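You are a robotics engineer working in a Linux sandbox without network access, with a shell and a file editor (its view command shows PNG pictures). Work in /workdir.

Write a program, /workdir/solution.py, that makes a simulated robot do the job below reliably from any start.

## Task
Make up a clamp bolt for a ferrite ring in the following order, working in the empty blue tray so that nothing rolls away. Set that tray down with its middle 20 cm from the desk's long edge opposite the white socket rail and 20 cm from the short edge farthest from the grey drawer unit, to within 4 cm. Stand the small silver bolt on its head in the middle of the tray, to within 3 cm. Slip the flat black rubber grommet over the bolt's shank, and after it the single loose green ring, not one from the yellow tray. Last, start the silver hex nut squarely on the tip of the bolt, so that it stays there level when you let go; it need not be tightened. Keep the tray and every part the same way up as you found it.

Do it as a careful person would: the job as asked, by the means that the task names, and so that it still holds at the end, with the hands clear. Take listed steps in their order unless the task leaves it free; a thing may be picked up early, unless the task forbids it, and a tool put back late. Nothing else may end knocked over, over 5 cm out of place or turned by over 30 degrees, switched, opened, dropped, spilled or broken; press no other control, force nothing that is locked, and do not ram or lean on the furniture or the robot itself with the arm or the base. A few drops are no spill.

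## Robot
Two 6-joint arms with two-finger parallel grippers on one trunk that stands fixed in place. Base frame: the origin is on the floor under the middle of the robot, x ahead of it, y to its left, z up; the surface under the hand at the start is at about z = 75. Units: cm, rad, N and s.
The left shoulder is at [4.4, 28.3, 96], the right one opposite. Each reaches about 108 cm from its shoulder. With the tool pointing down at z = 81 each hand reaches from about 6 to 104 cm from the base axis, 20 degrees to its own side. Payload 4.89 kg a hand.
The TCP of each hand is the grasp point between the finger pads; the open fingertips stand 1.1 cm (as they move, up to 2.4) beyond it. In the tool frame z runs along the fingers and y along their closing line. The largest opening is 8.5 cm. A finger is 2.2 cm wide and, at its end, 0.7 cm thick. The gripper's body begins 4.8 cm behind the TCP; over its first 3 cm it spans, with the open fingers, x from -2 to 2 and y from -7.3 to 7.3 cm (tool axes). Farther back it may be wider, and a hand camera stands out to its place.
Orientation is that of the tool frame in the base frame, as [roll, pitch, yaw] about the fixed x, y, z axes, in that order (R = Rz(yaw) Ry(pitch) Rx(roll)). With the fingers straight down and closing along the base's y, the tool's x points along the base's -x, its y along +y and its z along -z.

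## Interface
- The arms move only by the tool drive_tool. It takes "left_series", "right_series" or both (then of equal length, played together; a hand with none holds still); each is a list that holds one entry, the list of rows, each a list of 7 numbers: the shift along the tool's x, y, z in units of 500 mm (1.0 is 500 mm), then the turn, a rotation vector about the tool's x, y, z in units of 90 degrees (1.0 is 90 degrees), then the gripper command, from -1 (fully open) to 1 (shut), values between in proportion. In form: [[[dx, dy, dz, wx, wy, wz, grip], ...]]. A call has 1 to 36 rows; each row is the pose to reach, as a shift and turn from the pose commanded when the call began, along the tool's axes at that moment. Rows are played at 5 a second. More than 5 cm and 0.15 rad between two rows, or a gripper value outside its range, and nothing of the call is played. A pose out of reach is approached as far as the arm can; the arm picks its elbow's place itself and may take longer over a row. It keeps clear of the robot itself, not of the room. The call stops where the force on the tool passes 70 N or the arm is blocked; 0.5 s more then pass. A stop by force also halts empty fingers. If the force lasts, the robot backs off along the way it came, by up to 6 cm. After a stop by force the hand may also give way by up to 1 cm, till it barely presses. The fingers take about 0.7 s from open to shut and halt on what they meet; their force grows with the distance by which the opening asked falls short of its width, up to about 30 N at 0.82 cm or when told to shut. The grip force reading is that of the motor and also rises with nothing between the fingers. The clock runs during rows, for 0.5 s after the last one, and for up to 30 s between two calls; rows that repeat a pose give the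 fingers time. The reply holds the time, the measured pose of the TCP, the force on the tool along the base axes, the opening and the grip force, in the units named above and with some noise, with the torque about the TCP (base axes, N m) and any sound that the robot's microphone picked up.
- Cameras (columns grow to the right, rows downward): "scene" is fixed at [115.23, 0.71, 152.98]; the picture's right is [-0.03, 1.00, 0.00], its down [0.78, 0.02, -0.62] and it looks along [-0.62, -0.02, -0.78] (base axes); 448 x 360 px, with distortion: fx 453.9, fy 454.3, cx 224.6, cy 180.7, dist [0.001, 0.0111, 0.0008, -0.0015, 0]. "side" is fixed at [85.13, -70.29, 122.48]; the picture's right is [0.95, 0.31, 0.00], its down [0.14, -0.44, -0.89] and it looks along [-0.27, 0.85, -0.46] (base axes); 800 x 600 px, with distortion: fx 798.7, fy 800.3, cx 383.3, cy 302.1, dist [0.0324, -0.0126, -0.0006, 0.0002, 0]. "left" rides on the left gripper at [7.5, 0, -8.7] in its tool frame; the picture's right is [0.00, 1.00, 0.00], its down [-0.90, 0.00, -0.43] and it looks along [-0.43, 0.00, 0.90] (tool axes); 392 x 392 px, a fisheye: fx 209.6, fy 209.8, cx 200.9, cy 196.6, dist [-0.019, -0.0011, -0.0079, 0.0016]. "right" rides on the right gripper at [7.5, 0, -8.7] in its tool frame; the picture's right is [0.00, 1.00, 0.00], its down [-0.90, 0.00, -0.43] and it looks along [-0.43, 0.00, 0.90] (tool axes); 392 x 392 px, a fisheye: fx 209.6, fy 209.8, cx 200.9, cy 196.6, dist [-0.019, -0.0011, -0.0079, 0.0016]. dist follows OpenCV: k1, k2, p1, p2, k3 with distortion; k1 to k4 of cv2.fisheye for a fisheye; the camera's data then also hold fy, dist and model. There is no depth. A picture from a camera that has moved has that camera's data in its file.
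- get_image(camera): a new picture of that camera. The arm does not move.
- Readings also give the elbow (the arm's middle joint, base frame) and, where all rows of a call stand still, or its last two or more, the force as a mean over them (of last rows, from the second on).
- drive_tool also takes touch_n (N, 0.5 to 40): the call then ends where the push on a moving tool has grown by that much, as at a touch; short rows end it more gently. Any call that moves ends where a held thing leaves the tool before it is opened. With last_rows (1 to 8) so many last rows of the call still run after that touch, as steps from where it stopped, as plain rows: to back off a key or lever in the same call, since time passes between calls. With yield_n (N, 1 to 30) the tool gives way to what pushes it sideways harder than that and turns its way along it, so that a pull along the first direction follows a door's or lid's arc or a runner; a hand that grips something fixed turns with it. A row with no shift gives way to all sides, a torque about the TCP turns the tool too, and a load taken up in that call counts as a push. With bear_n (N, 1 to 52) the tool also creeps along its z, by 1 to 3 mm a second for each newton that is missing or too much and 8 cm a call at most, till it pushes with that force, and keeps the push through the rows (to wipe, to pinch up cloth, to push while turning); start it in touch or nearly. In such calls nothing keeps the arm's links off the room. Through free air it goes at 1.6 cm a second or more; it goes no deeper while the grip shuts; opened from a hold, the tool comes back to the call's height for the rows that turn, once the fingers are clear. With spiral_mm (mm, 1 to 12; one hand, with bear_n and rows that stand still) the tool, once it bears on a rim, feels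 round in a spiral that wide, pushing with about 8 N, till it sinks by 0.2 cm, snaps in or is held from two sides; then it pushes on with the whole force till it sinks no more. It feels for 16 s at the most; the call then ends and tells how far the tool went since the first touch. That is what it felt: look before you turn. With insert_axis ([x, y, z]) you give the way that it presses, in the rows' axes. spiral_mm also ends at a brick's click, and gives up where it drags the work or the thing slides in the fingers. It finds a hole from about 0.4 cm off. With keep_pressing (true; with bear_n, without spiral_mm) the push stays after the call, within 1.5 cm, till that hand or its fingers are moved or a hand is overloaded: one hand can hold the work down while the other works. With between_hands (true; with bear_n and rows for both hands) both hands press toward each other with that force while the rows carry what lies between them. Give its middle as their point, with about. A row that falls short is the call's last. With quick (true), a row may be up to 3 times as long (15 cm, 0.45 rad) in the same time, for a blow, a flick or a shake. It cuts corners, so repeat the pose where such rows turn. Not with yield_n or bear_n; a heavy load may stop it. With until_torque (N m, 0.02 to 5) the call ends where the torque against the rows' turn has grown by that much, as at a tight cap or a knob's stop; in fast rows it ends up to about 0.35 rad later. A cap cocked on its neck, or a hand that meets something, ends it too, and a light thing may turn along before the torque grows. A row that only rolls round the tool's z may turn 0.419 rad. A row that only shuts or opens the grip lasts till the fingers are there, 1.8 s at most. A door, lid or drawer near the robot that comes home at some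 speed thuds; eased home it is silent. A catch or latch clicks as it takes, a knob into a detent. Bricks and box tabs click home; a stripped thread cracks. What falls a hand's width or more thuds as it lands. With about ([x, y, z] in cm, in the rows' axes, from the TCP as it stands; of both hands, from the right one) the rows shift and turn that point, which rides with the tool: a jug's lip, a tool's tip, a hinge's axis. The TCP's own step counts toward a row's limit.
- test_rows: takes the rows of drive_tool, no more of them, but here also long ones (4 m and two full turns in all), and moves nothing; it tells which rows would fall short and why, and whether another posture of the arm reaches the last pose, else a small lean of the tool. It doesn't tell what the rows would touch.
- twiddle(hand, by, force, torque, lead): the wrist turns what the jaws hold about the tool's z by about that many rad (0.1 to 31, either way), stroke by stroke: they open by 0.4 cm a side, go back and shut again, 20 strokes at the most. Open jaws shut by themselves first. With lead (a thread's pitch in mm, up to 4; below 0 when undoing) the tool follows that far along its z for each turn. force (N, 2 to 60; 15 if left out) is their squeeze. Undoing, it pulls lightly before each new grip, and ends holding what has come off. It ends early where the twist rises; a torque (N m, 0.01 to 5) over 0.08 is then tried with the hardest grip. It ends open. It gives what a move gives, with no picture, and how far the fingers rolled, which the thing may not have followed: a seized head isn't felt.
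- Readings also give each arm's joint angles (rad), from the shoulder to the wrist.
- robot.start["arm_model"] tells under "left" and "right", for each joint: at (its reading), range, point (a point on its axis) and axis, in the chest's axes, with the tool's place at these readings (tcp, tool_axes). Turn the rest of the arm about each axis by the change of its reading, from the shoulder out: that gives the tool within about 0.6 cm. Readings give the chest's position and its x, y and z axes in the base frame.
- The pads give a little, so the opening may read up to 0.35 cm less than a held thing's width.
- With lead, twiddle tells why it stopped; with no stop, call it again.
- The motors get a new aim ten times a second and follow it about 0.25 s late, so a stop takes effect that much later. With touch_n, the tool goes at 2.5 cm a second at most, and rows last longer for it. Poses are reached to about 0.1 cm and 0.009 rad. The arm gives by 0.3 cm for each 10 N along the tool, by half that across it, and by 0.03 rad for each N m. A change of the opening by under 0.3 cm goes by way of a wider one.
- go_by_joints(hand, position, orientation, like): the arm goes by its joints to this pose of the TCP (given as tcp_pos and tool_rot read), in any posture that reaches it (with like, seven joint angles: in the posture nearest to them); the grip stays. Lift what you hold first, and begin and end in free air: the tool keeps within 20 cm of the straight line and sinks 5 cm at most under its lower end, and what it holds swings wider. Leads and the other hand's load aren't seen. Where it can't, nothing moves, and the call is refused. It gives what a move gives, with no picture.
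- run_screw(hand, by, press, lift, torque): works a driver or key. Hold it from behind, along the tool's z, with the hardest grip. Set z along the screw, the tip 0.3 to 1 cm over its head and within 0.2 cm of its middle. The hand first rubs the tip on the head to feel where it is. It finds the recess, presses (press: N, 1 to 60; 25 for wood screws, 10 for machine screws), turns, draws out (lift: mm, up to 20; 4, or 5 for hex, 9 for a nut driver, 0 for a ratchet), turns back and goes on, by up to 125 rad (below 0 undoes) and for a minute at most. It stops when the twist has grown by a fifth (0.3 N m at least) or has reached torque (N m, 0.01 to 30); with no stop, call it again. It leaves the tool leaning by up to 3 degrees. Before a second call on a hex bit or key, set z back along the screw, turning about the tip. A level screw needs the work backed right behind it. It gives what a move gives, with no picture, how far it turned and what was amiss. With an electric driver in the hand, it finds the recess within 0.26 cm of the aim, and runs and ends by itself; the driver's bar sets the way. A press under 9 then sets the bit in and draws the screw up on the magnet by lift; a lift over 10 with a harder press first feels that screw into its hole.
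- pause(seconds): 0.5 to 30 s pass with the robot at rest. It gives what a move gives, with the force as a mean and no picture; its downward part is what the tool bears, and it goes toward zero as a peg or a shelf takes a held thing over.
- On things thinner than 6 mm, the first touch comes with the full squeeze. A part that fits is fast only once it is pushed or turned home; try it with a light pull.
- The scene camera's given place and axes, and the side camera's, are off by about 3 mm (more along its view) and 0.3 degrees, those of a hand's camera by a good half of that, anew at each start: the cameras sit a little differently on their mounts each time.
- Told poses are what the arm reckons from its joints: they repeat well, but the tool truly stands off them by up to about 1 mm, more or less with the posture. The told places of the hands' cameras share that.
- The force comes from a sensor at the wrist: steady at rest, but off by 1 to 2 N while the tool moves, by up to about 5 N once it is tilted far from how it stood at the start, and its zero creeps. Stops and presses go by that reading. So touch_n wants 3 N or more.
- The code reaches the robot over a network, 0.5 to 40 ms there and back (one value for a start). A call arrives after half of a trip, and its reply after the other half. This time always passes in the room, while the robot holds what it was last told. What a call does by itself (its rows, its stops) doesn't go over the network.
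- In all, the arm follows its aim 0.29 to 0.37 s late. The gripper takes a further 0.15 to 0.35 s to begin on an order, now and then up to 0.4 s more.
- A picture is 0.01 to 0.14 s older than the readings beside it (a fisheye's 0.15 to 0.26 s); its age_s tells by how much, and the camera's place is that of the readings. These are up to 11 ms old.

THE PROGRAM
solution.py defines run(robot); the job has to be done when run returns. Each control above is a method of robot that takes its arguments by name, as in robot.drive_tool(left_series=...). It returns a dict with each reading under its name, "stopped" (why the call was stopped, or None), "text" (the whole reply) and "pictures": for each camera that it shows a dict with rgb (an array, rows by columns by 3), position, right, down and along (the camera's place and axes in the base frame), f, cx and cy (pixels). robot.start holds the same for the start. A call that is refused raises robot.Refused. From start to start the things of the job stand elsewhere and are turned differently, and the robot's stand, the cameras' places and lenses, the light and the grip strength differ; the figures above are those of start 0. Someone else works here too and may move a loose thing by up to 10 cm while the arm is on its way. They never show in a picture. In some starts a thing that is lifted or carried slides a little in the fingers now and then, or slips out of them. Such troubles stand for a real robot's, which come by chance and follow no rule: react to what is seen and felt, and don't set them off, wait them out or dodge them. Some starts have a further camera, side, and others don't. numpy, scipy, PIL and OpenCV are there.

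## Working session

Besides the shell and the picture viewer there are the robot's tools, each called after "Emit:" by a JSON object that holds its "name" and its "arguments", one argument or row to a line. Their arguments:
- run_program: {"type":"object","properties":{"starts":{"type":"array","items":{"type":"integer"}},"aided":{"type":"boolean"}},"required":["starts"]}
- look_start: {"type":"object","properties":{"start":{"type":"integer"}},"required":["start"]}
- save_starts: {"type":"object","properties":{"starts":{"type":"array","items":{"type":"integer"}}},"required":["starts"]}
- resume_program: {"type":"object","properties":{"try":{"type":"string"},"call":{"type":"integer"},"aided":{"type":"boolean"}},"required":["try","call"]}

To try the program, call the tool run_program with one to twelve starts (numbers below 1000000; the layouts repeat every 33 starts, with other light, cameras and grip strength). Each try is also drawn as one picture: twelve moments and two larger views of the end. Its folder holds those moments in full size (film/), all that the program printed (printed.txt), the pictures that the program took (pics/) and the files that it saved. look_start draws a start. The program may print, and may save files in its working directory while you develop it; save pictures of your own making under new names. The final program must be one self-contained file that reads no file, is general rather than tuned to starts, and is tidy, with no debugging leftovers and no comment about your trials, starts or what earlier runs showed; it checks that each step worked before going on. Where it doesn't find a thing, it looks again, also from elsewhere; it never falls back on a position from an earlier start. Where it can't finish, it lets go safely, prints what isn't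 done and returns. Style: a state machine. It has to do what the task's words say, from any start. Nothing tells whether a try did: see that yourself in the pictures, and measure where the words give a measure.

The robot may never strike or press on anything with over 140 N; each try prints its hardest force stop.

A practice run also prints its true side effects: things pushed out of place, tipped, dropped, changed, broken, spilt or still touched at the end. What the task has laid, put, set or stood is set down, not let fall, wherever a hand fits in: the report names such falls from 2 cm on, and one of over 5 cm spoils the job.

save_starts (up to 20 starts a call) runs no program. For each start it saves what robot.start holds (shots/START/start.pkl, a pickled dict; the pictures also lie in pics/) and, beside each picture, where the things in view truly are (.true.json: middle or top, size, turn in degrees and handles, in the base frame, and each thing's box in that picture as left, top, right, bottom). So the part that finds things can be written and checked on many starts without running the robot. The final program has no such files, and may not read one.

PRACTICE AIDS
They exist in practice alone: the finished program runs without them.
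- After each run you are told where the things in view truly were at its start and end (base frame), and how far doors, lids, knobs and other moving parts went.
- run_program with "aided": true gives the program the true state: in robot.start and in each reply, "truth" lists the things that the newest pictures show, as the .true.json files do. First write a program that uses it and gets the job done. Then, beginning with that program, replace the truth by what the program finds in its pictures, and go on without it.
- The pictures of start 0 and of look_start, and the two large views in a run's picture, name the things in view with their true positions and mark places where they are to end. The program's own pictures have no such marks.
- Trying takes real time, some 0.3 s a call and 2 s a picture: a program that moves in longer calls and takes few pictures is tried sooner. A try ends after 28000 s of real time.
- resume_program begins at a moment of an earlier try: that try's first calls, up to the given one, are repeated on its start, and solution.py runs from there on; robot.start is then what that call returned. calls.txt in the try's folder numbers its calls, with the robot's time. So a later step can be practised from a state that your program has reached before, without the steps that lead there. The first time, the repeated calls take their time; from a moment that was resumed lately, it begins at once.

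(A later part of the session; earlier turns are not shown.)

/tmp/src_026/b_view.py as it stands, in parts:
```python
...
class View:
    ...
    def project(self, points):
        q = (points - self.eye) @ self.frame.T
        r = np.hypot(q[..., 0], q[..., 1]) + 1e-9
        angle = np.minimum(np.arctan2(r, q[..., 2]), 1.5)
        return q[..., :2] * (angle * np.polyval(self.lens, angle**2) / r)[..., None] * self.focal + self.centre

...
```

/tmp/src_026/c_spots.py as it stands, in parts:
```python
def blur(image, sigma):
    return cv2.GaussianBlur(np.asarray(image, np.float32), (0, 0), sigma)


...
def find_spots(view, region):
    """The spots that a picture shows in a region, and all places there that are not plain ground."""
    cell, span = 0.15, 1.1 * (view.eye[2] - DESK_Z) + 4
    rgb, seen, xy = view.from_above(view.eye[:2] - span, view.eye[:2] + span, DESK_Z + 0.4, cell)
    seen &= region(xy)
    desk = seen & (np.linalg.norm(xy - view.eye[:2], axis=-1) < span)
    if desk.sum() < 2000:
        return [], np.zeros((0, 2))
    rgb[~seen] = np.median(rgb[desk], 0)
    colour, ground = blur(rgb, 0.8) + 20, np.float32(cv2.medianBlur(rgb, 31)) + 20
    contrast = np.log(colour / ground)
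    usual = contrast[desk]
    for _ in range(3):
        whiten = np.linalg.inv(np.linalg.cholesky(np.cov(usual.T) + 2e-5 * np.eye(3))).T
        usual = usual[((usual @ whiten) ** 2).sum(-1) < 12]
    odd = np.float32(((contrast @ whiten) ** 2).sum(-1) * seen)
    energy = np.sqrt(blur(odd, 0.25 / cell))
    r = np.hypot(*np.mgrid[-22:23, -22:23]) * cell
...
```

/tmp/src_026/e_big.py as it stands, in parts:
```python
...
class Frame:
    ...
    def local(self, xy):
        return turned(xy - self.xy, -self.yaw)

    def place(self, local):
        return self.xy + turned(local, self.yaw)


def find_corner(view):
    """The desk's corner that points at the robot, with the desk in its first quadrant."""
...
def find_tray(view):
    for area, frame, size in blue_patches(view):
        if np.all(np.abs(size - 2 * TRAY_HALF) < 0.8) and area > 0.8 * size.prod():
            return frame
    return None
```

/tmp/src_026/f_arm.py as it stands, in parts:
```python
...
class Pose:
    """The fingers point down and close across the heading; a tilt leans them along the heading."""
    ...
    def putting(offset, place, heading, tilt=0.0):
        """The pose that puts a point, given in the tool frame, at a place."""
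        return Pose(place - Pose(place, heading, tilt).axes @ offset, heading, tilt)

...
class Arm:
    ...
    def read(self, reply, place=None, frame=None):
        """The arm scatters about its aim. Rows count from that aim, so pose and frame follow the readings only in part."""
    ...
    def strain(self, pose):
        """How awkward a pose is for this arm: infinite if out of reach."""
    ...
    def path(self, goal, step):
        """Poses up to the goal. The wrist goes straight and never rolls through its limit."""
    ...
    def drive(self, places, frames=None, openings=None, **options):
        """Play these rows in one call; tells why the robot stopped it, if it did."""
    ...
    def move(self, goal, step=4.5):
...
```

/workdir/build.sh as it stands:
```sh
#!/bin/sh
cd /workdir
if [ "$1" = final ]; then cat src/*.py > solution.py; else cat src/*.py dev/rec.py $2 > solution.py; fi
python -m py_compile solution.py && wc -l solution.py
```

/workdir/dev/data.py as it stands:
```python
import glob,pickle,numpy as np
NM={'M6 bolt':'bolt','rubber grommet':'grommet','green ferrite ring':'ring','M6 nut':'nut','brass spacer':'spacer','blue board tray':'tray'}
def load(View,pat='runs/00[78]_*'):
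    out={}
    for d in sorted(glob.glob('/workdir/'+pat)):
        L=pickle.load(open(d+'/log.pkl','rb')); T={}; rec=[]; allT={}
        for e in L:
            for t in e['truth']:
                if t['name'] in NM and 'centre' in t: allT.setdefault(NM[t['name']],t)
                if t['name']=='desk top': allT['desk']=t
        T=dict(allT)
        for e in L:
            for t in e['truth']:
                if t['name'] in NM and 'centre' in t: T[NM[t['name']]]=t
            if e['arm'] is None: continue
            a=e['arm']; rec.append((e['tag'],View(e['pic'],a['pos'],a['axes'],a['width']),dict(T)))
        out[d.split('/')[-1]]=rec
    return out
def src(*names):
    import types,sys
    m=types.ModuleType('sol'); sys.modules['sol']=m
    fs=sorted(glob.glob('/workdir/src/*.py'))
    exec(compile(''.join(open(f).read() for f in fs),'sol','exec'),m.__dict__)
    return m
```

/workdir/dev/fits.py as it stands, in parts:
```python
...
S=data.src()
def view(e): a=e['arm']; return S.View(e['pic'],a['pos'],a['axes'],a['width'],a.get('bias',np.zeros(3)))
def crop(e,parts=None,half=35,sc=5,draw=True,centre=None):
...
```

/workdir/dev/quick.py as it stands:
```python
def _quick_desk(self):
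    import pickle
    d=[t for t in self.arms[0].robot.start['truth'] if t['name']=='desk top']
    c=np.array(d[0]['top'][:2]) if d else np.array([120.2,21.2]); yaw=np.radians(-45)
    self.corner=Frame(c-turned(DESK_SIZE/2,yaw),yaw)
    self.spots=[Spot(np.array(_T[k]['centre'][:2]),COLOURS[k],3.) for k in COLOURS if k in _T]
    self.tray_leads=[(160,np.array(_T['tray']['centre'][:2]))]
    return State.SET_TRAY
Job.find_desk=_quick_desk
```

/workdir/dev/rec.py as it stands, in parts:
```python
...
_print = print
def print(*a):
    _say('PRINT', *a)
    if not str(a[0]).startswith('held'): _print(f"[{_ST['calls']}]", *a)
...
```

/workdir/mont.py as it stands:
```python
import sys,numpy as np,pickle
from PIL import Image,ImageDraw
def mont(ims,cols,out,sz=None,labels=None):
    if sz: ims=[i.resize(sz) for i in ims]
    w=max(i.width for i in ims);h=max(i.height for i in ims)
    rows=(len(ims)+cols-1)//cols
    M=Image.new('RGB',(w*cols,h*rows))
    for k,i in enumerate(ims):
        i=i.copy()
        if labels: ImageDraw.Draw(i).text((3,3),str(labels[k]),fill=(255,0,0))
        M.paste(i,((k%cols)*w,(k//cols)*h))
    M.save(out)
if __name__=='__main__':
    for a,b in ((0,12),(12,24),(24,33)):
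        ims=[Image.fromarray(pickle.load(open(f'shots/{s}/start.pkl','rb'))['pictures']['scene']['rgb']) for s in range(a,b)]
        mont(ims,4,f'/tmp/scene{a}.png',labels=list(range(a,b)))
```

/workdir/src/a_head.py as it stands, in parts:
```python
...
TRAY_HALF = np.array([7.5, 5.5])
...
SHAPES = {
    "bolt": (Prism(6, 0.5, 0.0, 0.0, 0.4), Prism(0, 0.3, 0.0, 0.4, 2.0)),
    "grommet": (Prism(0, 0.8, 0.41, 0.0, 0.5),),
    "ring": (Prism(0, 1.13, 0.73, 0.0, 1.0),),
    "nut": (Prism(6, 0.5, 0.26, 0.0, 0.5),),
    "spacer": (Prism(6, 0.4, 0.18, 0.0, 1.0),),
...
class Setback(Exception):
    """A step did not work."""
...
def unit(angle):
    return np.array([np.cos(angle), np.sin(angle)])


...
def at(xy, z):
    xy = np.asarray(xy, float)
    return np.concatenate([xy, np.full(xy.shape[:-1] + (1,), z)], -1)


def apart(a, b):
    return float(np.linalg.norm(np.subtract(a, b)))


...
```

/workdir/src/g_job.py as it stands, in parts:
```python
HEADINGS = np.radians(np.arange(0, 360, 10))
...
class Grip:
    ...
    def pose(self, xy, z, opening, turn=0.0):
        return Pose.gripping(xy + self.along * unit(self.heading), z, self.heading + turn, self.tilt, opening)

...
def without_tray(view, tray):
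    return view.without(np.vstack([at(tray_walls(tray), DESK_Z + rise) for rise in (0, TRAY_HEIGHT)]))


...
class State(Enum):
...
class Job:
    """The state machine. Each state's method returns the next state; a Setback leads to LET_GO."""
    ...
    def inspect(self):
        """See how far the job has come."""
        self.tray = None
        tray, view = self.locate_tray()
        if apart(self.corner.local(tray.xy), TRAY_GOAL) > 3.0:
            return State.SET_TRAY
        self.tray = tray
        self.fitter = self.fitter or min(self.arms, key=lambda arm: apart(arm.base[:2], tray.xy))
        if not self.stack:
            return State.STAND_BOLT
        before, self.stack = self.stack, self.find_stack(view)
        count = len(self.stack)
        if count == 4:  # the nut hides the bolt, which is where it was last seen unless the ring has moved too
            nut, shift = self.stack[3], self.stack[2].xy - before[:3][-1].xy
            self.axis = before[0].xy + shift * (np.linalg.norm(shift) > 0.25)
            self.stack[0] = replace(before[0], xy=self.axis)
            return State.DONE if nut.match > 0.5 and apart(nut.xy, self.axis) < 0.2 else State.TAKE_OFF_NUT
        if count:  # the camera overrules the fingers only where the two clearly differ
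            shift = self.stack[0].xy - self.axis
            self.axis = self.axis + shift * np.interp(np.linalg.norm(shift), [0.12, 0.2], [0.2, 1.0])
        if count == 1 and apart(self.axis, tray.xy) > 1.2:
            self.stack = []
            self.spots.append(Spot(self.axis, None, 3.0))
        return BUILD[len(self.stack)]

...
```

```bash
cd /workdir; cat > dev/goalobs.py <<'E'
import sys; sys.path.insert(0,'/workdir/dev')
from fits import *
ims=[]
for run in sys.argv[1:]:
    L=pickle.load(open(f'runs/{run}/log.pkl','rb'))
    corner=next(c for c in (S.find_corner(view(e)) for e in L if 'find_desk' in e['tag']) if c)
    i=next(i for i,e in enumerate(L) if e['tag'].endswith('set_tray/look_at'))
    gv=view(L[i]); tv=view(L[i+1]); tray=S.find_tray(tv); goal=corner.place(S.TRAY_GOAL)
    def on_desk(xy):
        l=corner.local(xy); return np.all((l>0)&(l<S.DESK_SIZE),-1)
    print(run,'goal',goal.round(2),'yaw',np.degrees(corner.yaw))
    for v in (gv,tv):
        w=S.without_tray(v,tray); ob=S.find_spots(w,on_desk)[1]; ob=ob[np.any(np.abs(tray.local(ob))>S.TRAY_HALF+1.5,-1)]
        im=w.rgb.copy()
        for u in v.project(S.at(ob,75.4)).astype(int): cv2.circle(im,tuple(u.tolist()),0,(255,0,0))
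        cv2.circle(im,tuple(v.project(S.at(goal,75)).astype(int).tolist()),4,(0,255,0))
        ims.append(Image.fromarray(im))
mont(ims,4,'/tmp/v.png')
E
python dev/goalobs.py 026_start9 026_start2
```

```text
026_start9 goal [56.36 -7.4 ] yaw -45.0
026_start2 goal [ 67.82 -11.29] yaw -47.0
```

View /tmp/v.png

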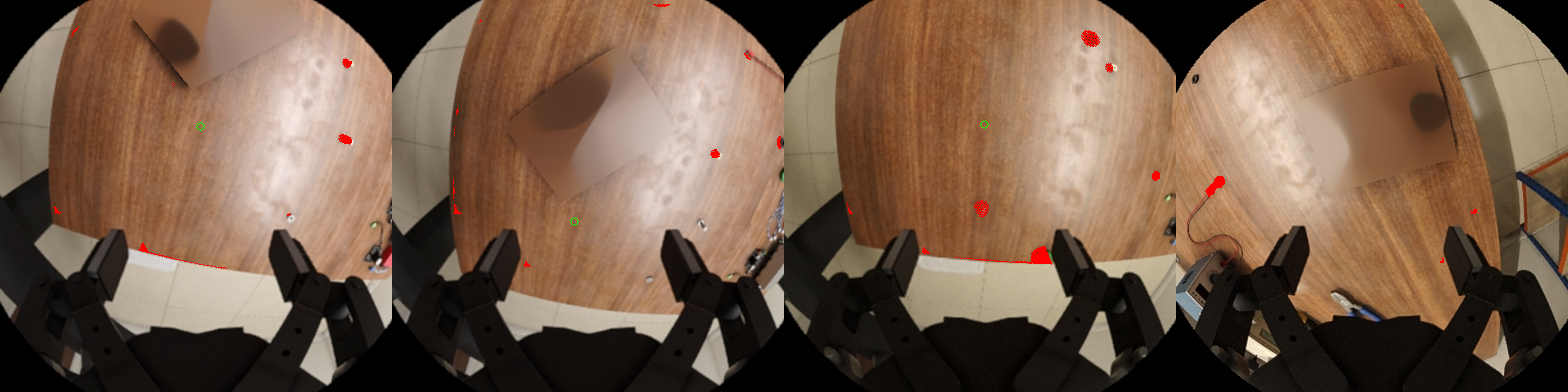

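```bash
cd /workdir; python - <<'E'
p='src/c_spots.py'; s=open(p).read()
s=s.replace("""    rgb[~seen] = np.median(rgb[desk], 0)
""","""    nearby = (blur(rgb * seen[..., None], 8) + 1e-3 * np.median(rgb[desk], 0)) / (blur(seen, 8)[..., None] + 1e-3)
    rgb[~seen] = nearby[~seen]
""")
open(p,'w').write(s)
E
cat dev/data.py | head -40; python dev/goalobs.py 026_start9 026_start2
cat > dev/cornertest.py <<'E'
import sys,glob; sys.path.insert(0,'/workdir/dev')
from fits import *
import json,re
seen=set()
for f in sorted(glob.glob('runs/*/log.pkl')):
    run=f.split('/')[1]; st=int(run.split('start')[1].split('_')[0])
    try: L=pickle.load(open(f,'rb'))
    except Exception: continue
    if not isinstance(L,list) or not L or not isinstance(L[0],dict): continue
    V=[e for e in L if 'find_desk' in e.get('tag','')]
    if not V or st in seen: continue
    seen.add(st)
    c=None
    for j in glob.glob(f'shots/{st%33}/**/*.true.json',recursive=True):
        t=json.load(open(j)); t=t if isinstance(t,list) else t.get('things',t)
        for x in t:
            if isinstance(x,dict) and x.get('name')=='desk top': c=np.array(x['top'][:2])
    if c is None: c=np.array([120.2,21.2])
    k=next((k for k in (S.find_corner(view(e)) for e in V) if k),None)
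    print(run,len(V),None if k is None else ((k.place(S.TRAY_GOAL)-c-(-56.57,-28.28)).round(2),round(np.degrees(k.yaw),1)))
E
python dev/cornertest.py
```

```text
import glob,pickle,numpy as np
NM={'M6 bolt':'bolt','rubber grommet':'grommet','green ferrite ring':'ring','M6 nut':'nut','brass spacer':'spacer','blue board tray':'tray'}
def load(View,pat='runs/00[78]_*'):
    out={}
    for d in sorted(glob.glob('/workdir/'+pat)):
        L=pickle.load(open(d+'/log.pkl','rb')); T={}; rec=[]; allT={}
        for e in L:
            for t in e['truth']:
                if t['name'] in NM and 'centre' in t: allT.setdefault(NM[t['name']],t)
                if t['name']=='desk top': allT['desk']=t
        T=dict(allT)
        for e in L:
            for t in e['truth']:
                if t['name'] in NM and 'centre' in t: T[NM[t['name']]]=t
            if e['arm'] is None: continue
            a=e['arm']; rec.append((e['tag'],View(e['pic'],a['pos'],a['axes'],a['width']),dict(T)))
        out[d.split('/')[-1]]=rec
    return out
def src(*names):
    import types,sys
    m=types.ModuleType('sol'); sys.modules['sol']=m
    fs=sorted(glob.glob('/workdir/src/*.py'))
    exec(compile(''.join(open(f).read() for f in fs),'sol','exec'),m.__dict__)
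    return m
026_start9 goal [56.36 -7.4 ] yaw -45.0
026_start2 goal [ 67.82 -11.29] yaw -47.0
009_start0 1 (array([-0.46,  0.19]), np.float64(-45.0))
009_start30 1 (array([0.08, 0.18]), np.float64(-45.0))
012_start12 1 (array([0.36, 0.25]), np.float64(-45.0))
018_start1 1 (array([-0.83,  0.77]), np.float64(-44.0))
018_start2 1 (array([ 0.71, -0.75]), np.float64(-47.0))
018_start3 1 (array([ 0.46, -0.54]), np.float64(-46.0))
018_start5 1 (array([-0.12,  0.16]), np.float64(-46.0))
018_start6 1 (array([-0.18,  0.46]), np.float64(-46.0))
018_start7 1 (array([-0.16, -0.06]), np.float64(-45.0))
018_start8 1 (array([-0.1, -0.2]), np.float64(-46.0))
018_start9 1 (array([-0.2 , -0.29]), np.float64(-45.0))
```

View /tmp/v.png

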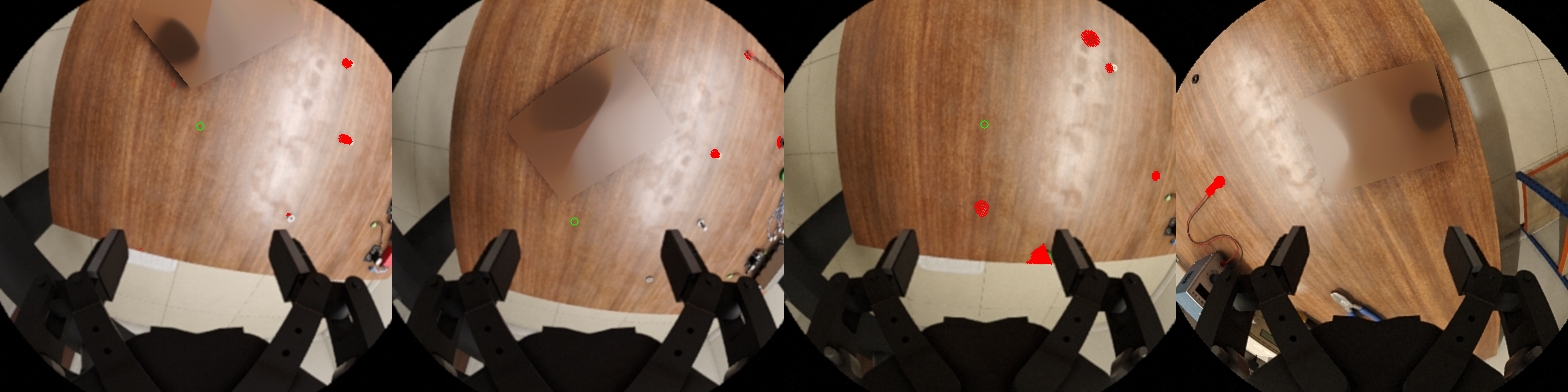

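```bash
cd /workdir; sed -i 's/TRAY_GOAL) > 3.0:/TRAY_GOAL) > 2.7:/' src/g_job.py; ./build.sh final
```

```text
1352 solution.py
```

Emit:
{"name": "run_program", "arguments": {
  "starts": [110,113,114]
}}

```text
start 110: the program ran to its end; ended at 802 s after 309 calls; force stops 0; side effects: none; picture: runs/027_start110/film.png
truly, at the start (base frame, cm): blue board tray middle [79.8, 15.8, 76.1], turned -156.0 degrees; desk top top [120.2, 21.2, 75.0], turned -135.0 degrees; M6 bolt middle [89.8, 2.8, 76.0], turned -89.0 degrees; blue board tray top [79.8, 15.8, 75.2], turned -156.0 degrees; rubber grommet middle [87.8, -8.6, 75.2], turned -108.0 degrees; green ferrite ring middle [72.9, 3.9, 75.5], turned -148.0 degrees; M6 nut middle [77.8, -1.7, 75.2], turned -63.0 degrees; green plug middle [83.6, -35.4, 75.3], turned -98.0 degrees; transformer wire middle [85.6, -39.5, 75.3]; driver dust cap middle [88.3, -37.3, 75.8], turned -43.0 degrees; transformer wire middle [85.9, -39.5, 75.3]; driver board middle [90.8, -35.0, 76.0], turned 47.0 degrees; gate transformer board middle [83.8, -44.4, 76.4], turned 40.0 degrees; 4A gate lead plug middle [95.1, -31.8, 75.3], turned -155.0 degrees; blue plug middle [83.3, -48.8, 76.0], turned -131.0 degrees; 3A gate lead plug middle [96.4, -32.3, 75.3], turned -178.0 degrees
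truly, at the end (base frame, cm): blue board tray middle [63.1, -6.8, 76.1], turned -147.0 degrees; desk top top [120.2, 21.2, 75.0], turned -135.0 degrees; M6 bolt middle [62.9, -7.0, 76.2], turned -100.0 degrees; blue board tray top [63.1, -6.8, 75.2], turned -147.0 degrees; rubber grommet middle [62.9, -6.9, 75.9], turned -32.0 degrees; green ferrite ring middle [63.0, -6.9, 76.6], turned -147.0 degrees; M6 nut middle [62.9, -7.1, 77.5], turned -50.0 degrees; blue plug middle [83.3, -48.8, 76.0], turned -131.0 degrees
truly, parts that move: bench supply voltage knob turns from 0 (shut) to 270 (open) degrees: 0 at the start, 0 to 0 on the way, 0 at the end; bench supply current limit knob turns from 0 (shut) to 270 (open) degrees: 135 at the start, 135 to 135 on the way, 135 at the end; bench supply power button slides from 0 (shut) to 2 (open) mm: -0 at the start, -0 to -0 on the way, -0 at the end; pulse width knob turns from 0 (shut) to 270 (open) degrees: 0 at the start, 0 to 0 on the way, 0 at the end; pulse rate knob turns from 0 (shut) to 270 (open) degrees: 0 at the start, 0 to 0 on the way, 0 at the end; kit tester function knob turns from 0 (shut) to 270 (open) degrees: 0 at the start, 0 to 0 on the way, 0 at the end
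SET_TRAY: the tray is no longer where it was
ADD_GROMMET: the load slipped out of the fingers
ADD_GROMMET: the load slipped out of the fingers

start 113: the program ran to its end; ended at 615 s after 232 calls; force stops 0; side effects: none; picture: runs/027_start113/film.png
truly, at the start (base frame, cm): blue board tray middle [99.8, 11.3, 76.1], turned -125.0 degrees; desk top top [123.7, 17.7, 75.0], turned -135.0 degrees; M6 bolt middle [92.8, -19.0, 76.0], turned 101.0 degrees; blue board tray top [99.8, 11.3, 75.2], turned -125.0 degrees; rubber grommet middle [83.4, -2.3, 75.2], turned -103.0 degrees; green ferrite ring middle [88.4, -25.3, 75.5], turned -102.0 degrees; M6 nut middle [79.0, -19.2, 75.2], turned -63.0 degrees; green plug middle [87.1, -38.9, 75.3], turned -98.0 degrees
truly, at the end (base frame, cm): blue board tray middle [67.8, -11.1, 76.1], turned -153.0 degrees; desk top top [123.7, 17.7, 75.0], turned -135.0 degrees; M6 bolt middle [67.8, -11.3, 76.2], turned 114.0 degrees; blue board tray top [67.8, -11.1, 75.2], turned -153.0 degrees; rubber grommet middle [67.8, -11.3, 75.9], turned -145.0 degrees; green ferrite ring middle [67.9, -11.3, 76.6], turned -102.0 degrees; M6 nut middle [67.8, -11.3, 77.5], turned 11.0 degrees
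truly, parts that move: bench supply voltage knob turns from 0 (shut) to 270 (open) degrees: 0 at the start, 0 to 0 on the way, 0 at the end; bench supply current limit knob turns from 0 (shut) to 270 (open) degrees: 135 at the start, 135 to 135 on the way, 135 at the end; bench supply power button slides from 0 (shut) to 2 (open) mm: -0 at the start, -0 to -0 on the way, -0 at the end; pulse rate knob turns from 0 (shut) to 270 (open) degrees: 0 at the start, 0 to 0 on the way, 0 at the end
SET_TRAY: the load slipped out of the fingers
SET_TRAY: the load slipped out of the fingers

start 114: the program ran to its end; ended at 583 s after 219 calls; force stops 0; side effects: none; picture: runs/027_start114/film.png
truly, at the start (base frame, cm): blue board tray middle [76.9, 15.8, 76.1], turned 44.0 degrees; desk top top [123.7, 17.7, 75.0], turned -135.0 degrees; M6 bolt middle [69.9, 0.0, 76.0], turned -66.0 degrees; blue board tray top [76.9, 15.8, 75.2], turned 44.0 degrees; rubber grommet middle [87.8, -2.8, 75.2], turned -127.0 degrees; green ferrite ring middle [65.2, -27.1, 75.5], turned -95.0 degrees; M6 nut middle [82.2, -28.8, 75.2], turned -1.0 degrees
truly, at the end (base frame, cm): blue board tray middle [67.4, -11.2, 76.1], turned -6.0 degrees; desk top top [123.7, 17.7, 75.0], turned -135.0 degrees; M6 bolt middle [67.3, -11.4, 76.2], turned -77.0 degrees; blue board tray top [67.4, -11.2, 75.2], turned -6.0 degrees; rubber grommet middle [67.3, -11.5, 75.9], turned 74.0 degrees; green ferrite ring middle [67.4, -11.4, 76.6], turned -84.0 degrees; M6 nut middle [67.3, -11.5, 77.5], turned 70.0 degrees
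truly, parts that move: bench supply current limit knob turns from 0 (shut) to 270 (open) degrees: 135 at the start, 135 to 135 on the way, 135 at the end; bench supply voltage knob turns from 0 (shut) to 270 (open) degrees: 0 at the start, 0 to 0 on the way, 0 at the end; bench supply power button slides from 0 (shut) to 2 (open) mm: -0 at the start, -0 to -0 on the way, -0 at the end; pulse rate knob turns from 0 (shut) to 270 (open) degrees: 0 at the start, 0 to 0 on the way, 0 at the end
```

View /workdir/runs/027_start110/film.png

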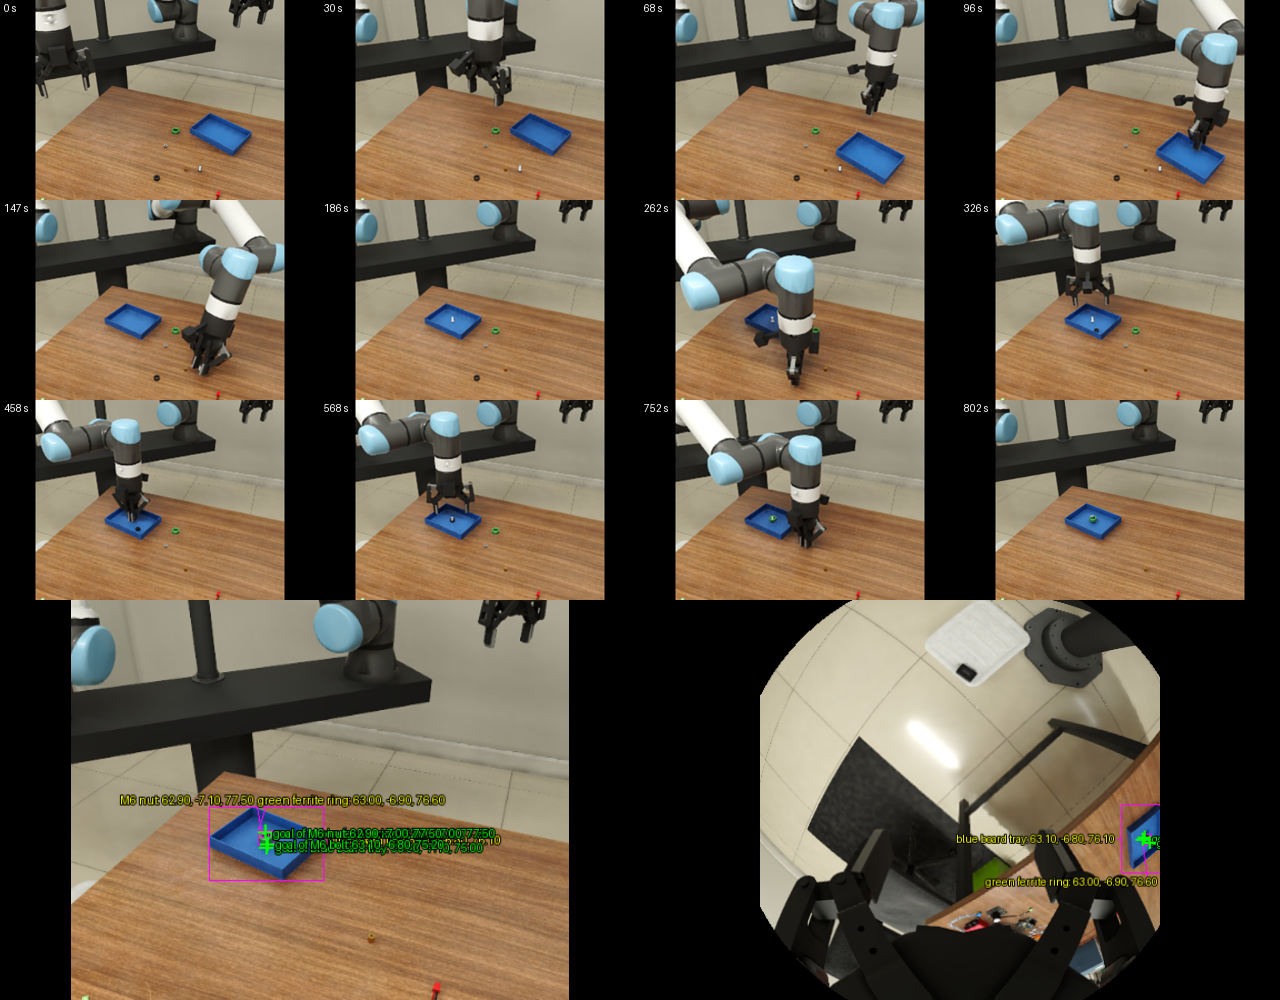

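```bash
cd /workdir; rm -rf /tmp/src_027; cp -r src /tmp/src_027; cp solution.py /tmp/solution_027.py; ls runs/027_start110/film; ls runs/027_start110/pics | tail -5
```

```text
00_0s.png
01_30s.png
02_68s.png
03_96s.png
04_147s.png
05_186s.png
06_262s.png
07_326s.png
08_458s.png
09_568s.png
10_752s.png
11_802s.png
351_right.png
354_right.json
354_right.png
357_right.json
357_right.png
```

```bash
cd /workdir; cat runs/027_start110/pics/357_right.json | head -c 700; echo; cat > dev/ends.py <<'E'
import sys,glob,json; sys.path.insert(0,'/workdir')
import numpy as np
from PIL import Image
from mont import mont
ims=[];lab=[]
for d in sorted(sum((glob.glob(f'runs/{a}*') for a in sys.argv[1:]),[])):
    fs=sorted(glob.glob(d+'/pics/*.png'),key=lambda f:int(f.split('/')[-1].split('_')[0]))[-2:]
    for f in fs:
        im=Image.open(f).convert('RGB'); a=np.float32(im)
        g=(a[...,1]>1.25*a[...,0])&(a[...,1]>1.15*a[...,2])&(a[...,1]>50); g[:150]=0; g[290:]=0; g[:,:140]=0; g[:,260:]=0
        y,x=np.nonzero(g); c=(int(np.median(x)),int(np.median(y))) if len(x) else (200,215)
        ims.append(im.crop((c[0]-30,c[1]-30,c[0]+30,c[1]+30)).resize((200,200),Image.BICUBIC)); lab.append(d[5:])
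mont(ims,min(8,len(ims)),'/tmp/v.png',labels=lab)
E
python dev/ends.py 027
```

```text
{"position": [55.77, -4.5, 88.84], "right": [0.3438, 0.9391, 0.0017], "down": [0.8461, -0.3105, 0.4334], "along": [0.4075, -0.1476, -0.9013], "f": 209.6, "cx": 200.9, "cy": 196.6, "fy": 209.8, "dist": [-0.019, -0.0011, -0.0079, 0.0016], "model": "fisheye", "age_s": 0.249}
```

View /tmp/v.png

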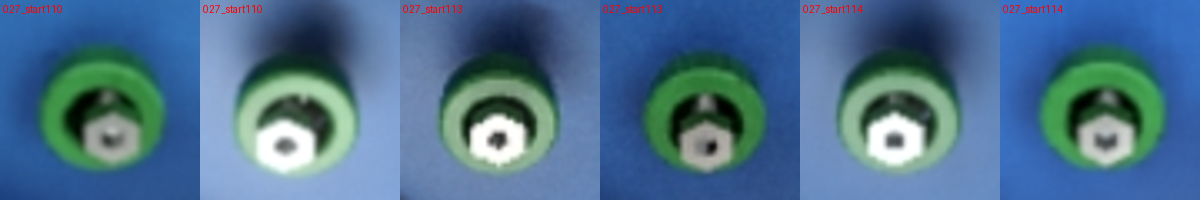

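```bash
cd /workdir
cat > dev/drops.py <<'E'
# deliberate releases: _DROPS = [(kind, where, tilt)], each used once, in order per kind
Job.TRIES=30
_rng=None
_carry=Job.carry
def _carry2(self,xy,heading,tilt):
    global _rng
    if _rng is None: _rng=np.random.default_rng(int(abs(_T['spacer']['centre'][0]*10) if 'spacer' in _T else 0)+int(self.corner.xy[0]*10)+int(_T['nut']['centre'][0]*10)+_SEED)
    k=self.hold.kind; d=next((d for d in _DROPS if d[0]==k),None)
    if not d or (k!='bolt' and apart(xy,self.axis)>.01): return _carry(self,xy,heading,tilt)
    _DROPS.remove(d); _,where,lean=d; arm=self.arm; r=SHAPES[k][0].radius
    side=unit(_rng.integers(4)*np.pi/2).round(); wall=side*TRAY_HALF+side[::-1]*TRAY_HALF*_rng.uniform(-.8,.8)
    p={'desk':wall+6*side,'tray':TRAY_HALF*_rng.uniform(-.6,.6,2),'inner':wall-(r+.3)*side,'outer':wall+(r+.15)*side,'rim':wall+_rng.uniform(-.4,.2)*side,
       'corner':np.sign(_rng.normal(size=2))*(TRAY_HALF-r-.35)}.get(where)
    p=self.tray.place(p) if p is not None else self.axis+where*unit(_rng.uniform(0,6.3))
    hs=_rng.permutation(HEADINGS)
    h=next(h for h in hs if np.isfinite(arm.strain(Pose.putting(self.hold.offset,at(p,78.),h,lean))))
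    _carry(self,p,h,lean)
    if lean: arm.move(Pose.putting(self.hold.offset,at(p,76.6),h,lean),1.)
    arm.asked=arm.opening+1.; arm.load=None; arm.drive([arm.pose.pos]*8)
    _ST['drop']=d
    raise Setback(f'test drop {d}')
Job.carry=_carry2
_insp=Job.inspect
def _insp2(self):
    r=_insp(self)
    if 'drop' in _ST:
        t=_T[_ST.pop('drop')[0]]; _print('   lies',self.tray and self.tray.local(np.array(t['centre'][:2])).round(1),t['centre'][2],'tilt',t.get('tilt'),r.name,len(self.stack))
    return _END(self,r)
Job.inspect=_insp2
E
cat dev/quick.py dev/drops.py > dev/x30.py; cat >> dev/x30.py <<'E'
_SEED=0
_DROPS=[('bolt','tray',-.8),('bolt','desk',-.8)]
def _END(j,r):
    if r is State.ADD_GROMMET:
        _print('   stands',_T['bolt'])
        if not _DROPS: return State.DONE
    return r
Job.TRIES=8
E
./build.sh dev dev/x30.py
```

```text
1477 solution.py
```

Emit:
{"name": "run_program", "arguments": {
  "starts": [0,6,12],
  "aided": true
}}

```text
start 0: the program ran to its end; ended at 373 s after 125 calls; force stops 0; side effects: none; picture: runs/028_start0/film.png
truly, at the start (base frame, cm): blue board tray middle [76.2, 15.3, 76.1], turned -121.0 degrees; desk top top [120.2, 21.2, 75.0], turned -135.0 degrees; M6 bolt middle [85.6, 3.4, 76.0], turned 61.0 degrees; blue board tray top [76.2, 15.3, 75.2], turned -121.0 degrees; rubber grommet middle [68.4, 4.8, 75.2], turned -36.0 degrees; green ferrite ring middle [82.4, -0.3, 75.5], turned -39.0 degrees; M6 nut middle [84.6, -18.5, 75.2], turned 61.0 degrees; green plug middle [83.6, -35.4, 75.3], turned -98.0 degrees; brass spacer middle [84.8, -8.6, 75.5], turned -135.0 degrees; transformer wire middle [85.6, -39.5, 75.3]; transformer wire middle [85.9, -39.5, 75.3]; driver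 dust cap middle [88.3, -37.3, 75.8], turned -43.0 degrees; gate transformer board middle [83.8, -44.4, 76.4], turned 40.0 degrees; driver board middle [90.8, -35.0, 76.0], turned 47.0 degrees; power bridge board middle [95.4, -40.6, 77.8], turned 45.0 degrees
truly, at the end (base frame, cm): blue board tray middle [63.6, -7.1, 76.1], turned 140.0 degrees; M6 bolt middle [63.0, -7.1, 76.2], turned 46.0 degrees; blue board tray top [63.6, -7.1, 75.2], turned 140.0 degrees; rubber grommet middle [68.4, 4.8, 75.2], turned -36.0 degrees; green ferrite ring middle [82.4, -0.3, 75.5], turned -39.0 degrees; M6 nut middle [84.6, -18.5, 75.2], turned 61.0 degrees; blue plug middle [83.3, -48.8, 76.0], turned -131.0 degrees; yellow plug middle [83.4, -48.9, 75.3], turned 48.0 degrees
truly, parts that move: bench supply current limit knob turns from 0 (shut) to 270 (open) degrees: 135 at the start, 135 to 135 on the way, 135 at the end; bench supply power button slides from 0 (shut) to 2 (open) mm: -0 at the start, -0 to -0 on the way, -0 at the end; bench supply voltage knob turns from 0 (shut) to 270 (open) degrees: 0 at the start, 0 to 0 on the way, 0 at the end
SLIDE [33 99s] SLIDE bolt [-1.6  -0.65  0.75] tilt 97 w 1.6
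[33] STAND_BOLT: test drop ('bolt', 'tray', -0.8)
   lies [ 2.6 -2.8] 75.7 tilt 97 STAND_BOLT 0
SLIDE [75 233s] SLIDE bolt [-1.37 -0.2   0.66] tilt 97 w 1.6
[75] STAND_BOLT: test drop ('bolt', 'desk', -0.8)
   lies [-5.  10.2] 75.4 tilt 97 STAND_BOLT 0
SLIDE [114 346s] SLIDE bolt [ 0.45 -0.03 -0.12] tilt 0 w 1.6
   stands {'name': 'M6 bolt', 'centre': [63.0, -7.1, 76.2], 'size': [1.1, 1.0, 2.0], 'yaw': 46.0, 'tilt': 0, 'foot_top_z': [75.2, 77.2]}
b(63.0,-7.1,76.2) g(68.4,4.8,75.2) n(84.6,-18.5,75.2) r(82.4,-0.3,75.5) t(63.6,-7.1,76.1) calls 125 pics 22 cpu 12

start 6: the program ran to its end; ended at 617 s after 221 calls; force stops 0; side effects: bolt tipped; picture: runs/028_start6/film.png
truly, at the start (base frame, cm): blue board tray middle [82.7, 27.3, 76.1], turned -107.0 degrees; desk top top [123.7, 24.8, 75.0], turned -135.0 degrees; M6 bolt middle [89.4, -15.5, 76.0], turned 82.0 degrees; blue board tray top [82.7, 27.3, 75.2], turned -107.0 degrees; rubber grommet middle [92.7, 11.1, 75.2], turned -79.0 degrees; green ferrite ring middle [88.7, -24.2, 75.5], turned -84.0 degrees; M6 nut middle [95.4, -17.4, 75.2], turned 47.0 degrees; green plug middle [87.1, -31.9, 75.3], turned -98.0 degrees; gate transformer board middle [87.4, -40.8, 76.4], turned 40.0 degrees; blue plug middle [86.8, -45.3, 76.0], turned -131.0 degrees; transformer wire middle [89.1, -36.0, 75.3]; transformer wire middle [89.4, -35.9, 75.3]; driver dust cap middle [91.8, -33.8, 75.8], turned -43.0 degrees; pulse rate knob middle [90.0, -46.3, 76.2], turned to 0.0 degrees (shut 0.0, open 270.0); driver board middle [94.4, -31.5, 76.0], turned 47.0 degrees; pulse width knob middle [91.1, -47.5, 76.2], turned to 0.0 degrees (shut 0.0, open 270.0)
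truly, at the end (base frame, cm): blue board tray middle [67.0, -3.5, 76.1], turned -177.0 degrees; desk top top [123.7, 24.8, 75.0], turned -135.0 degrees; M6 bolt middle [67.0, -3.8, 75.7], turned -107.0 degrees; blue board tray top [67.0, -3.5, 75.2], turned -177.0 degrees; rubber grommet middle [92.7, 11.1, 75.2], turned -79.0 degrees; green ferrite ring middle [88.7, -24.2, 75.5], turned -84.0 degrees; M6 nut middle [92.5, -12.0, 75.2], turned 46.0 degrees
truly, parts that move: pulse rate knob turns from 0 (shut) to 270 (open) degrees: 0 at the start, 0 to 0 on the way, 0 at the end; pulse width knob turns from 0 (shut) to 270 (open) degrees: 0 at the start, 0 to 0 on the way, 0 at the end; bench supply voltage knob turns from 0 (shut) to 270 (open) degrees: 0 at the start, 0 to 0 on the way, 0 at the end; bench supply current limit knob turns from 0 (shut) to 270 (open) degrees: 135 at the start, 135 to 135 on the way, 135 at the end; bench supply power button slides from 0 (shut) to 2 (open) mm: -0 at the start, -0 to -0 on the way, -0 at the end; kit tester function knob turns from 0 (shut) to 270 (open) degrees: 0 at the start, 0 to 0 on the way, 0 at the end
SLIDE [36 111s] SLIDE bolt [-1.87 -0.51  0.38] tilt 97 w 1.6
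[36] STAND_BOLT: test drop ('bolt', 'tray', -0.8)
   lies [-2.9  2.2] 75.7 tilt 97 STAND_BOLT 0
SLIDE [145 427s] SLIDE bolt [ 0.05 -0.15  0.2 ] tilt 91 w 0.61
SLIDE [149 441s] SLIDE bolt [-1.35 -0.05  0.42] tilt 97 w 1.6
[149] STAND_BOLT: test drop ('bolt', 'desk', -0.8)
   lies [-3.2 10.5] 75.4 tilt 97 STAND_BOLT 0
[220] Giving up at STAND_BOLT.
[221] Not done: bolt, grommet, ring, nut
b(67.0,-3.8,75.7,T97) g(92.7,11.1,75.2) n(92.5,-12.0,75.2) r(88.7,-24.2,75.5) t(67.0,-3.5,76.1) calls 221 pics 51 cpu 33

start 12: the program ran to its end; ended at 386 s after 129 calls; force stops 0; side effects: none; picture: runs/028_start12/film.png
truly, at the start (base frame, cm): blue board tray middle [70.9, 21.4, 76.1], turned 161.0 degrees; desk top top [113.1, 21.2, 75.0], turned -135.0 degrees; M6 bolt middle [81.0, 9.1, 76.0], turned -59.0 degrees; blue board tray top [70.9, 21.4, 75.2], turned 161.0 degrees; rubber grommet middle [89.7, -11.5, 75.2], turned -88.0 degrees; green ferrite ring middle [75.3, 8.1, 75.5], turned 139.0 degrees; M6 nut middle [75.6, -20.4, 75.2], turned 137.0 degrees; green plug middle [76.5, -35.4, 75.3], turned -98.0 degrees; transformer wire middle [78.5, -39.5, 75.3]; transformer wire middle [78.8, -39.5, 75.3]; gate transformer board middle [76.8, -44.4, 76.4], turned 40.0 degrees; driver board middle [83.8, -35.0, 76.0], turned 47.0 degrees; blue plug middle [76.2, -48.8, 76.0], turned -131.0 degrees; brass spacer middle [81.3, -4.9, 75.5], turned -135.0 degrees; 4A gate lead plug middle [88.0, -31.8, 75.3], turned -155.0 degrees; power bridge board middle [88.3, -40.6, 77.8], turned 45.0 degrees
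truly, at the end (base frame, cm): blue board tray middle [56.5, -7.1, 76.1], turned 141.0 degrees; desk top top [113.1, 21.2, 75.0], turned -135.0 degrees; M6 bolt middle [56.3, -6.8, 76.2], turned -61.0 degrees; blue board tray top [56.5, -7.1, 75.2], turned 141.0 degrees; rubber grommet middle [89.7, -11.5, 75.2], turned -88.0 degrees; green ferrite ring middle [75.3, 8.1, 75.5], turned 139.0 degrees; M6 nut middle [75.6, -20.4, 75.2], turned 137.0 degrees; blue plug middle [76.2, -48.8, 76.0], turned -131.0 degrees; yellow plug middle [76.3, -48.9, 75.3], turned 48.0 degrees; gate transformer board middle [76.8, -44.4, 76.4], turned 40.0 degrees; pulse rate knob middle [79.4, -49.9, 76.2], turned to 0.0 degrees (shut 0.0, open 270.0); green plug middle [76.5, -35.4, 75.3], turned -98.0 degrees; transformer wire middle [78.5, -39.5, 75.3]; transformer wire middle [78.8, -39.5, 75.3]; red pulse box middle [82.5, -49.2, 76.1], turned 45.0 degrees; feedback sense lead middle [82.7, -53.0, 75.5]
truly, parts that move: pulse rate knob turns from 0 (shut) to 270 (open) degrees: 0 at the start, 0 to 0 on the way, 0 at the end; bench supply voltage knob turns from 0 (shut) to 270 (open) degrees: 0 at the start, 0 to 0 on the way, 0 at the end; bench supply current limit knob turns from 0 (shut) to 270 (open) degrees: 135 at the start, 135 to 135 on the way, 135 at the end; bench supply power button slides from 0 (shut) to 2 (open) mm: -0 at the start, -0 to -0 on the way, -0 at the end
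SLIDE [39 116s] SLIDE bolt [-1.92  0.39  0.45] tilt 97 w 1.61
[39] STAND_BOLT: test drop ('bolt', 'tray', -0.8)
   lies [-4.6 -1.6] 75.7 tilt 97 STAND_BOLT 0
SLIDE [80 242s] SLIDE bolt [-1.01  0.48  0.95] tilt 97 w 1.61
[80] STAND_BOLT: test drop ('bolt', 'desk', -0.8)
   lies [14.1  2.1] 75.4 tilt 97 STAND_BOLT 0
SLIDE [118 360s] SLIDE bolt [ 0.26 -0.1  -0.1 ] tilt 0 w 1.61
   stands {'name': 'M6 bolt', 'centre': [56.3, -6.8, 76.2], 'size': [1.1, 1.0, 2.0], 'yaw': -61.0, 'tilt': 0, 'foot_top_z': [75.2, 77.2]}
b(56.3,-6.8,76.2) g(89.7,-11.5,75.2) n(75.6,-20.4,75.2) r(75.3,8.1,75.5) t(56.5,-7.1,76.1) calls 129 pics 24 cpu 13
```

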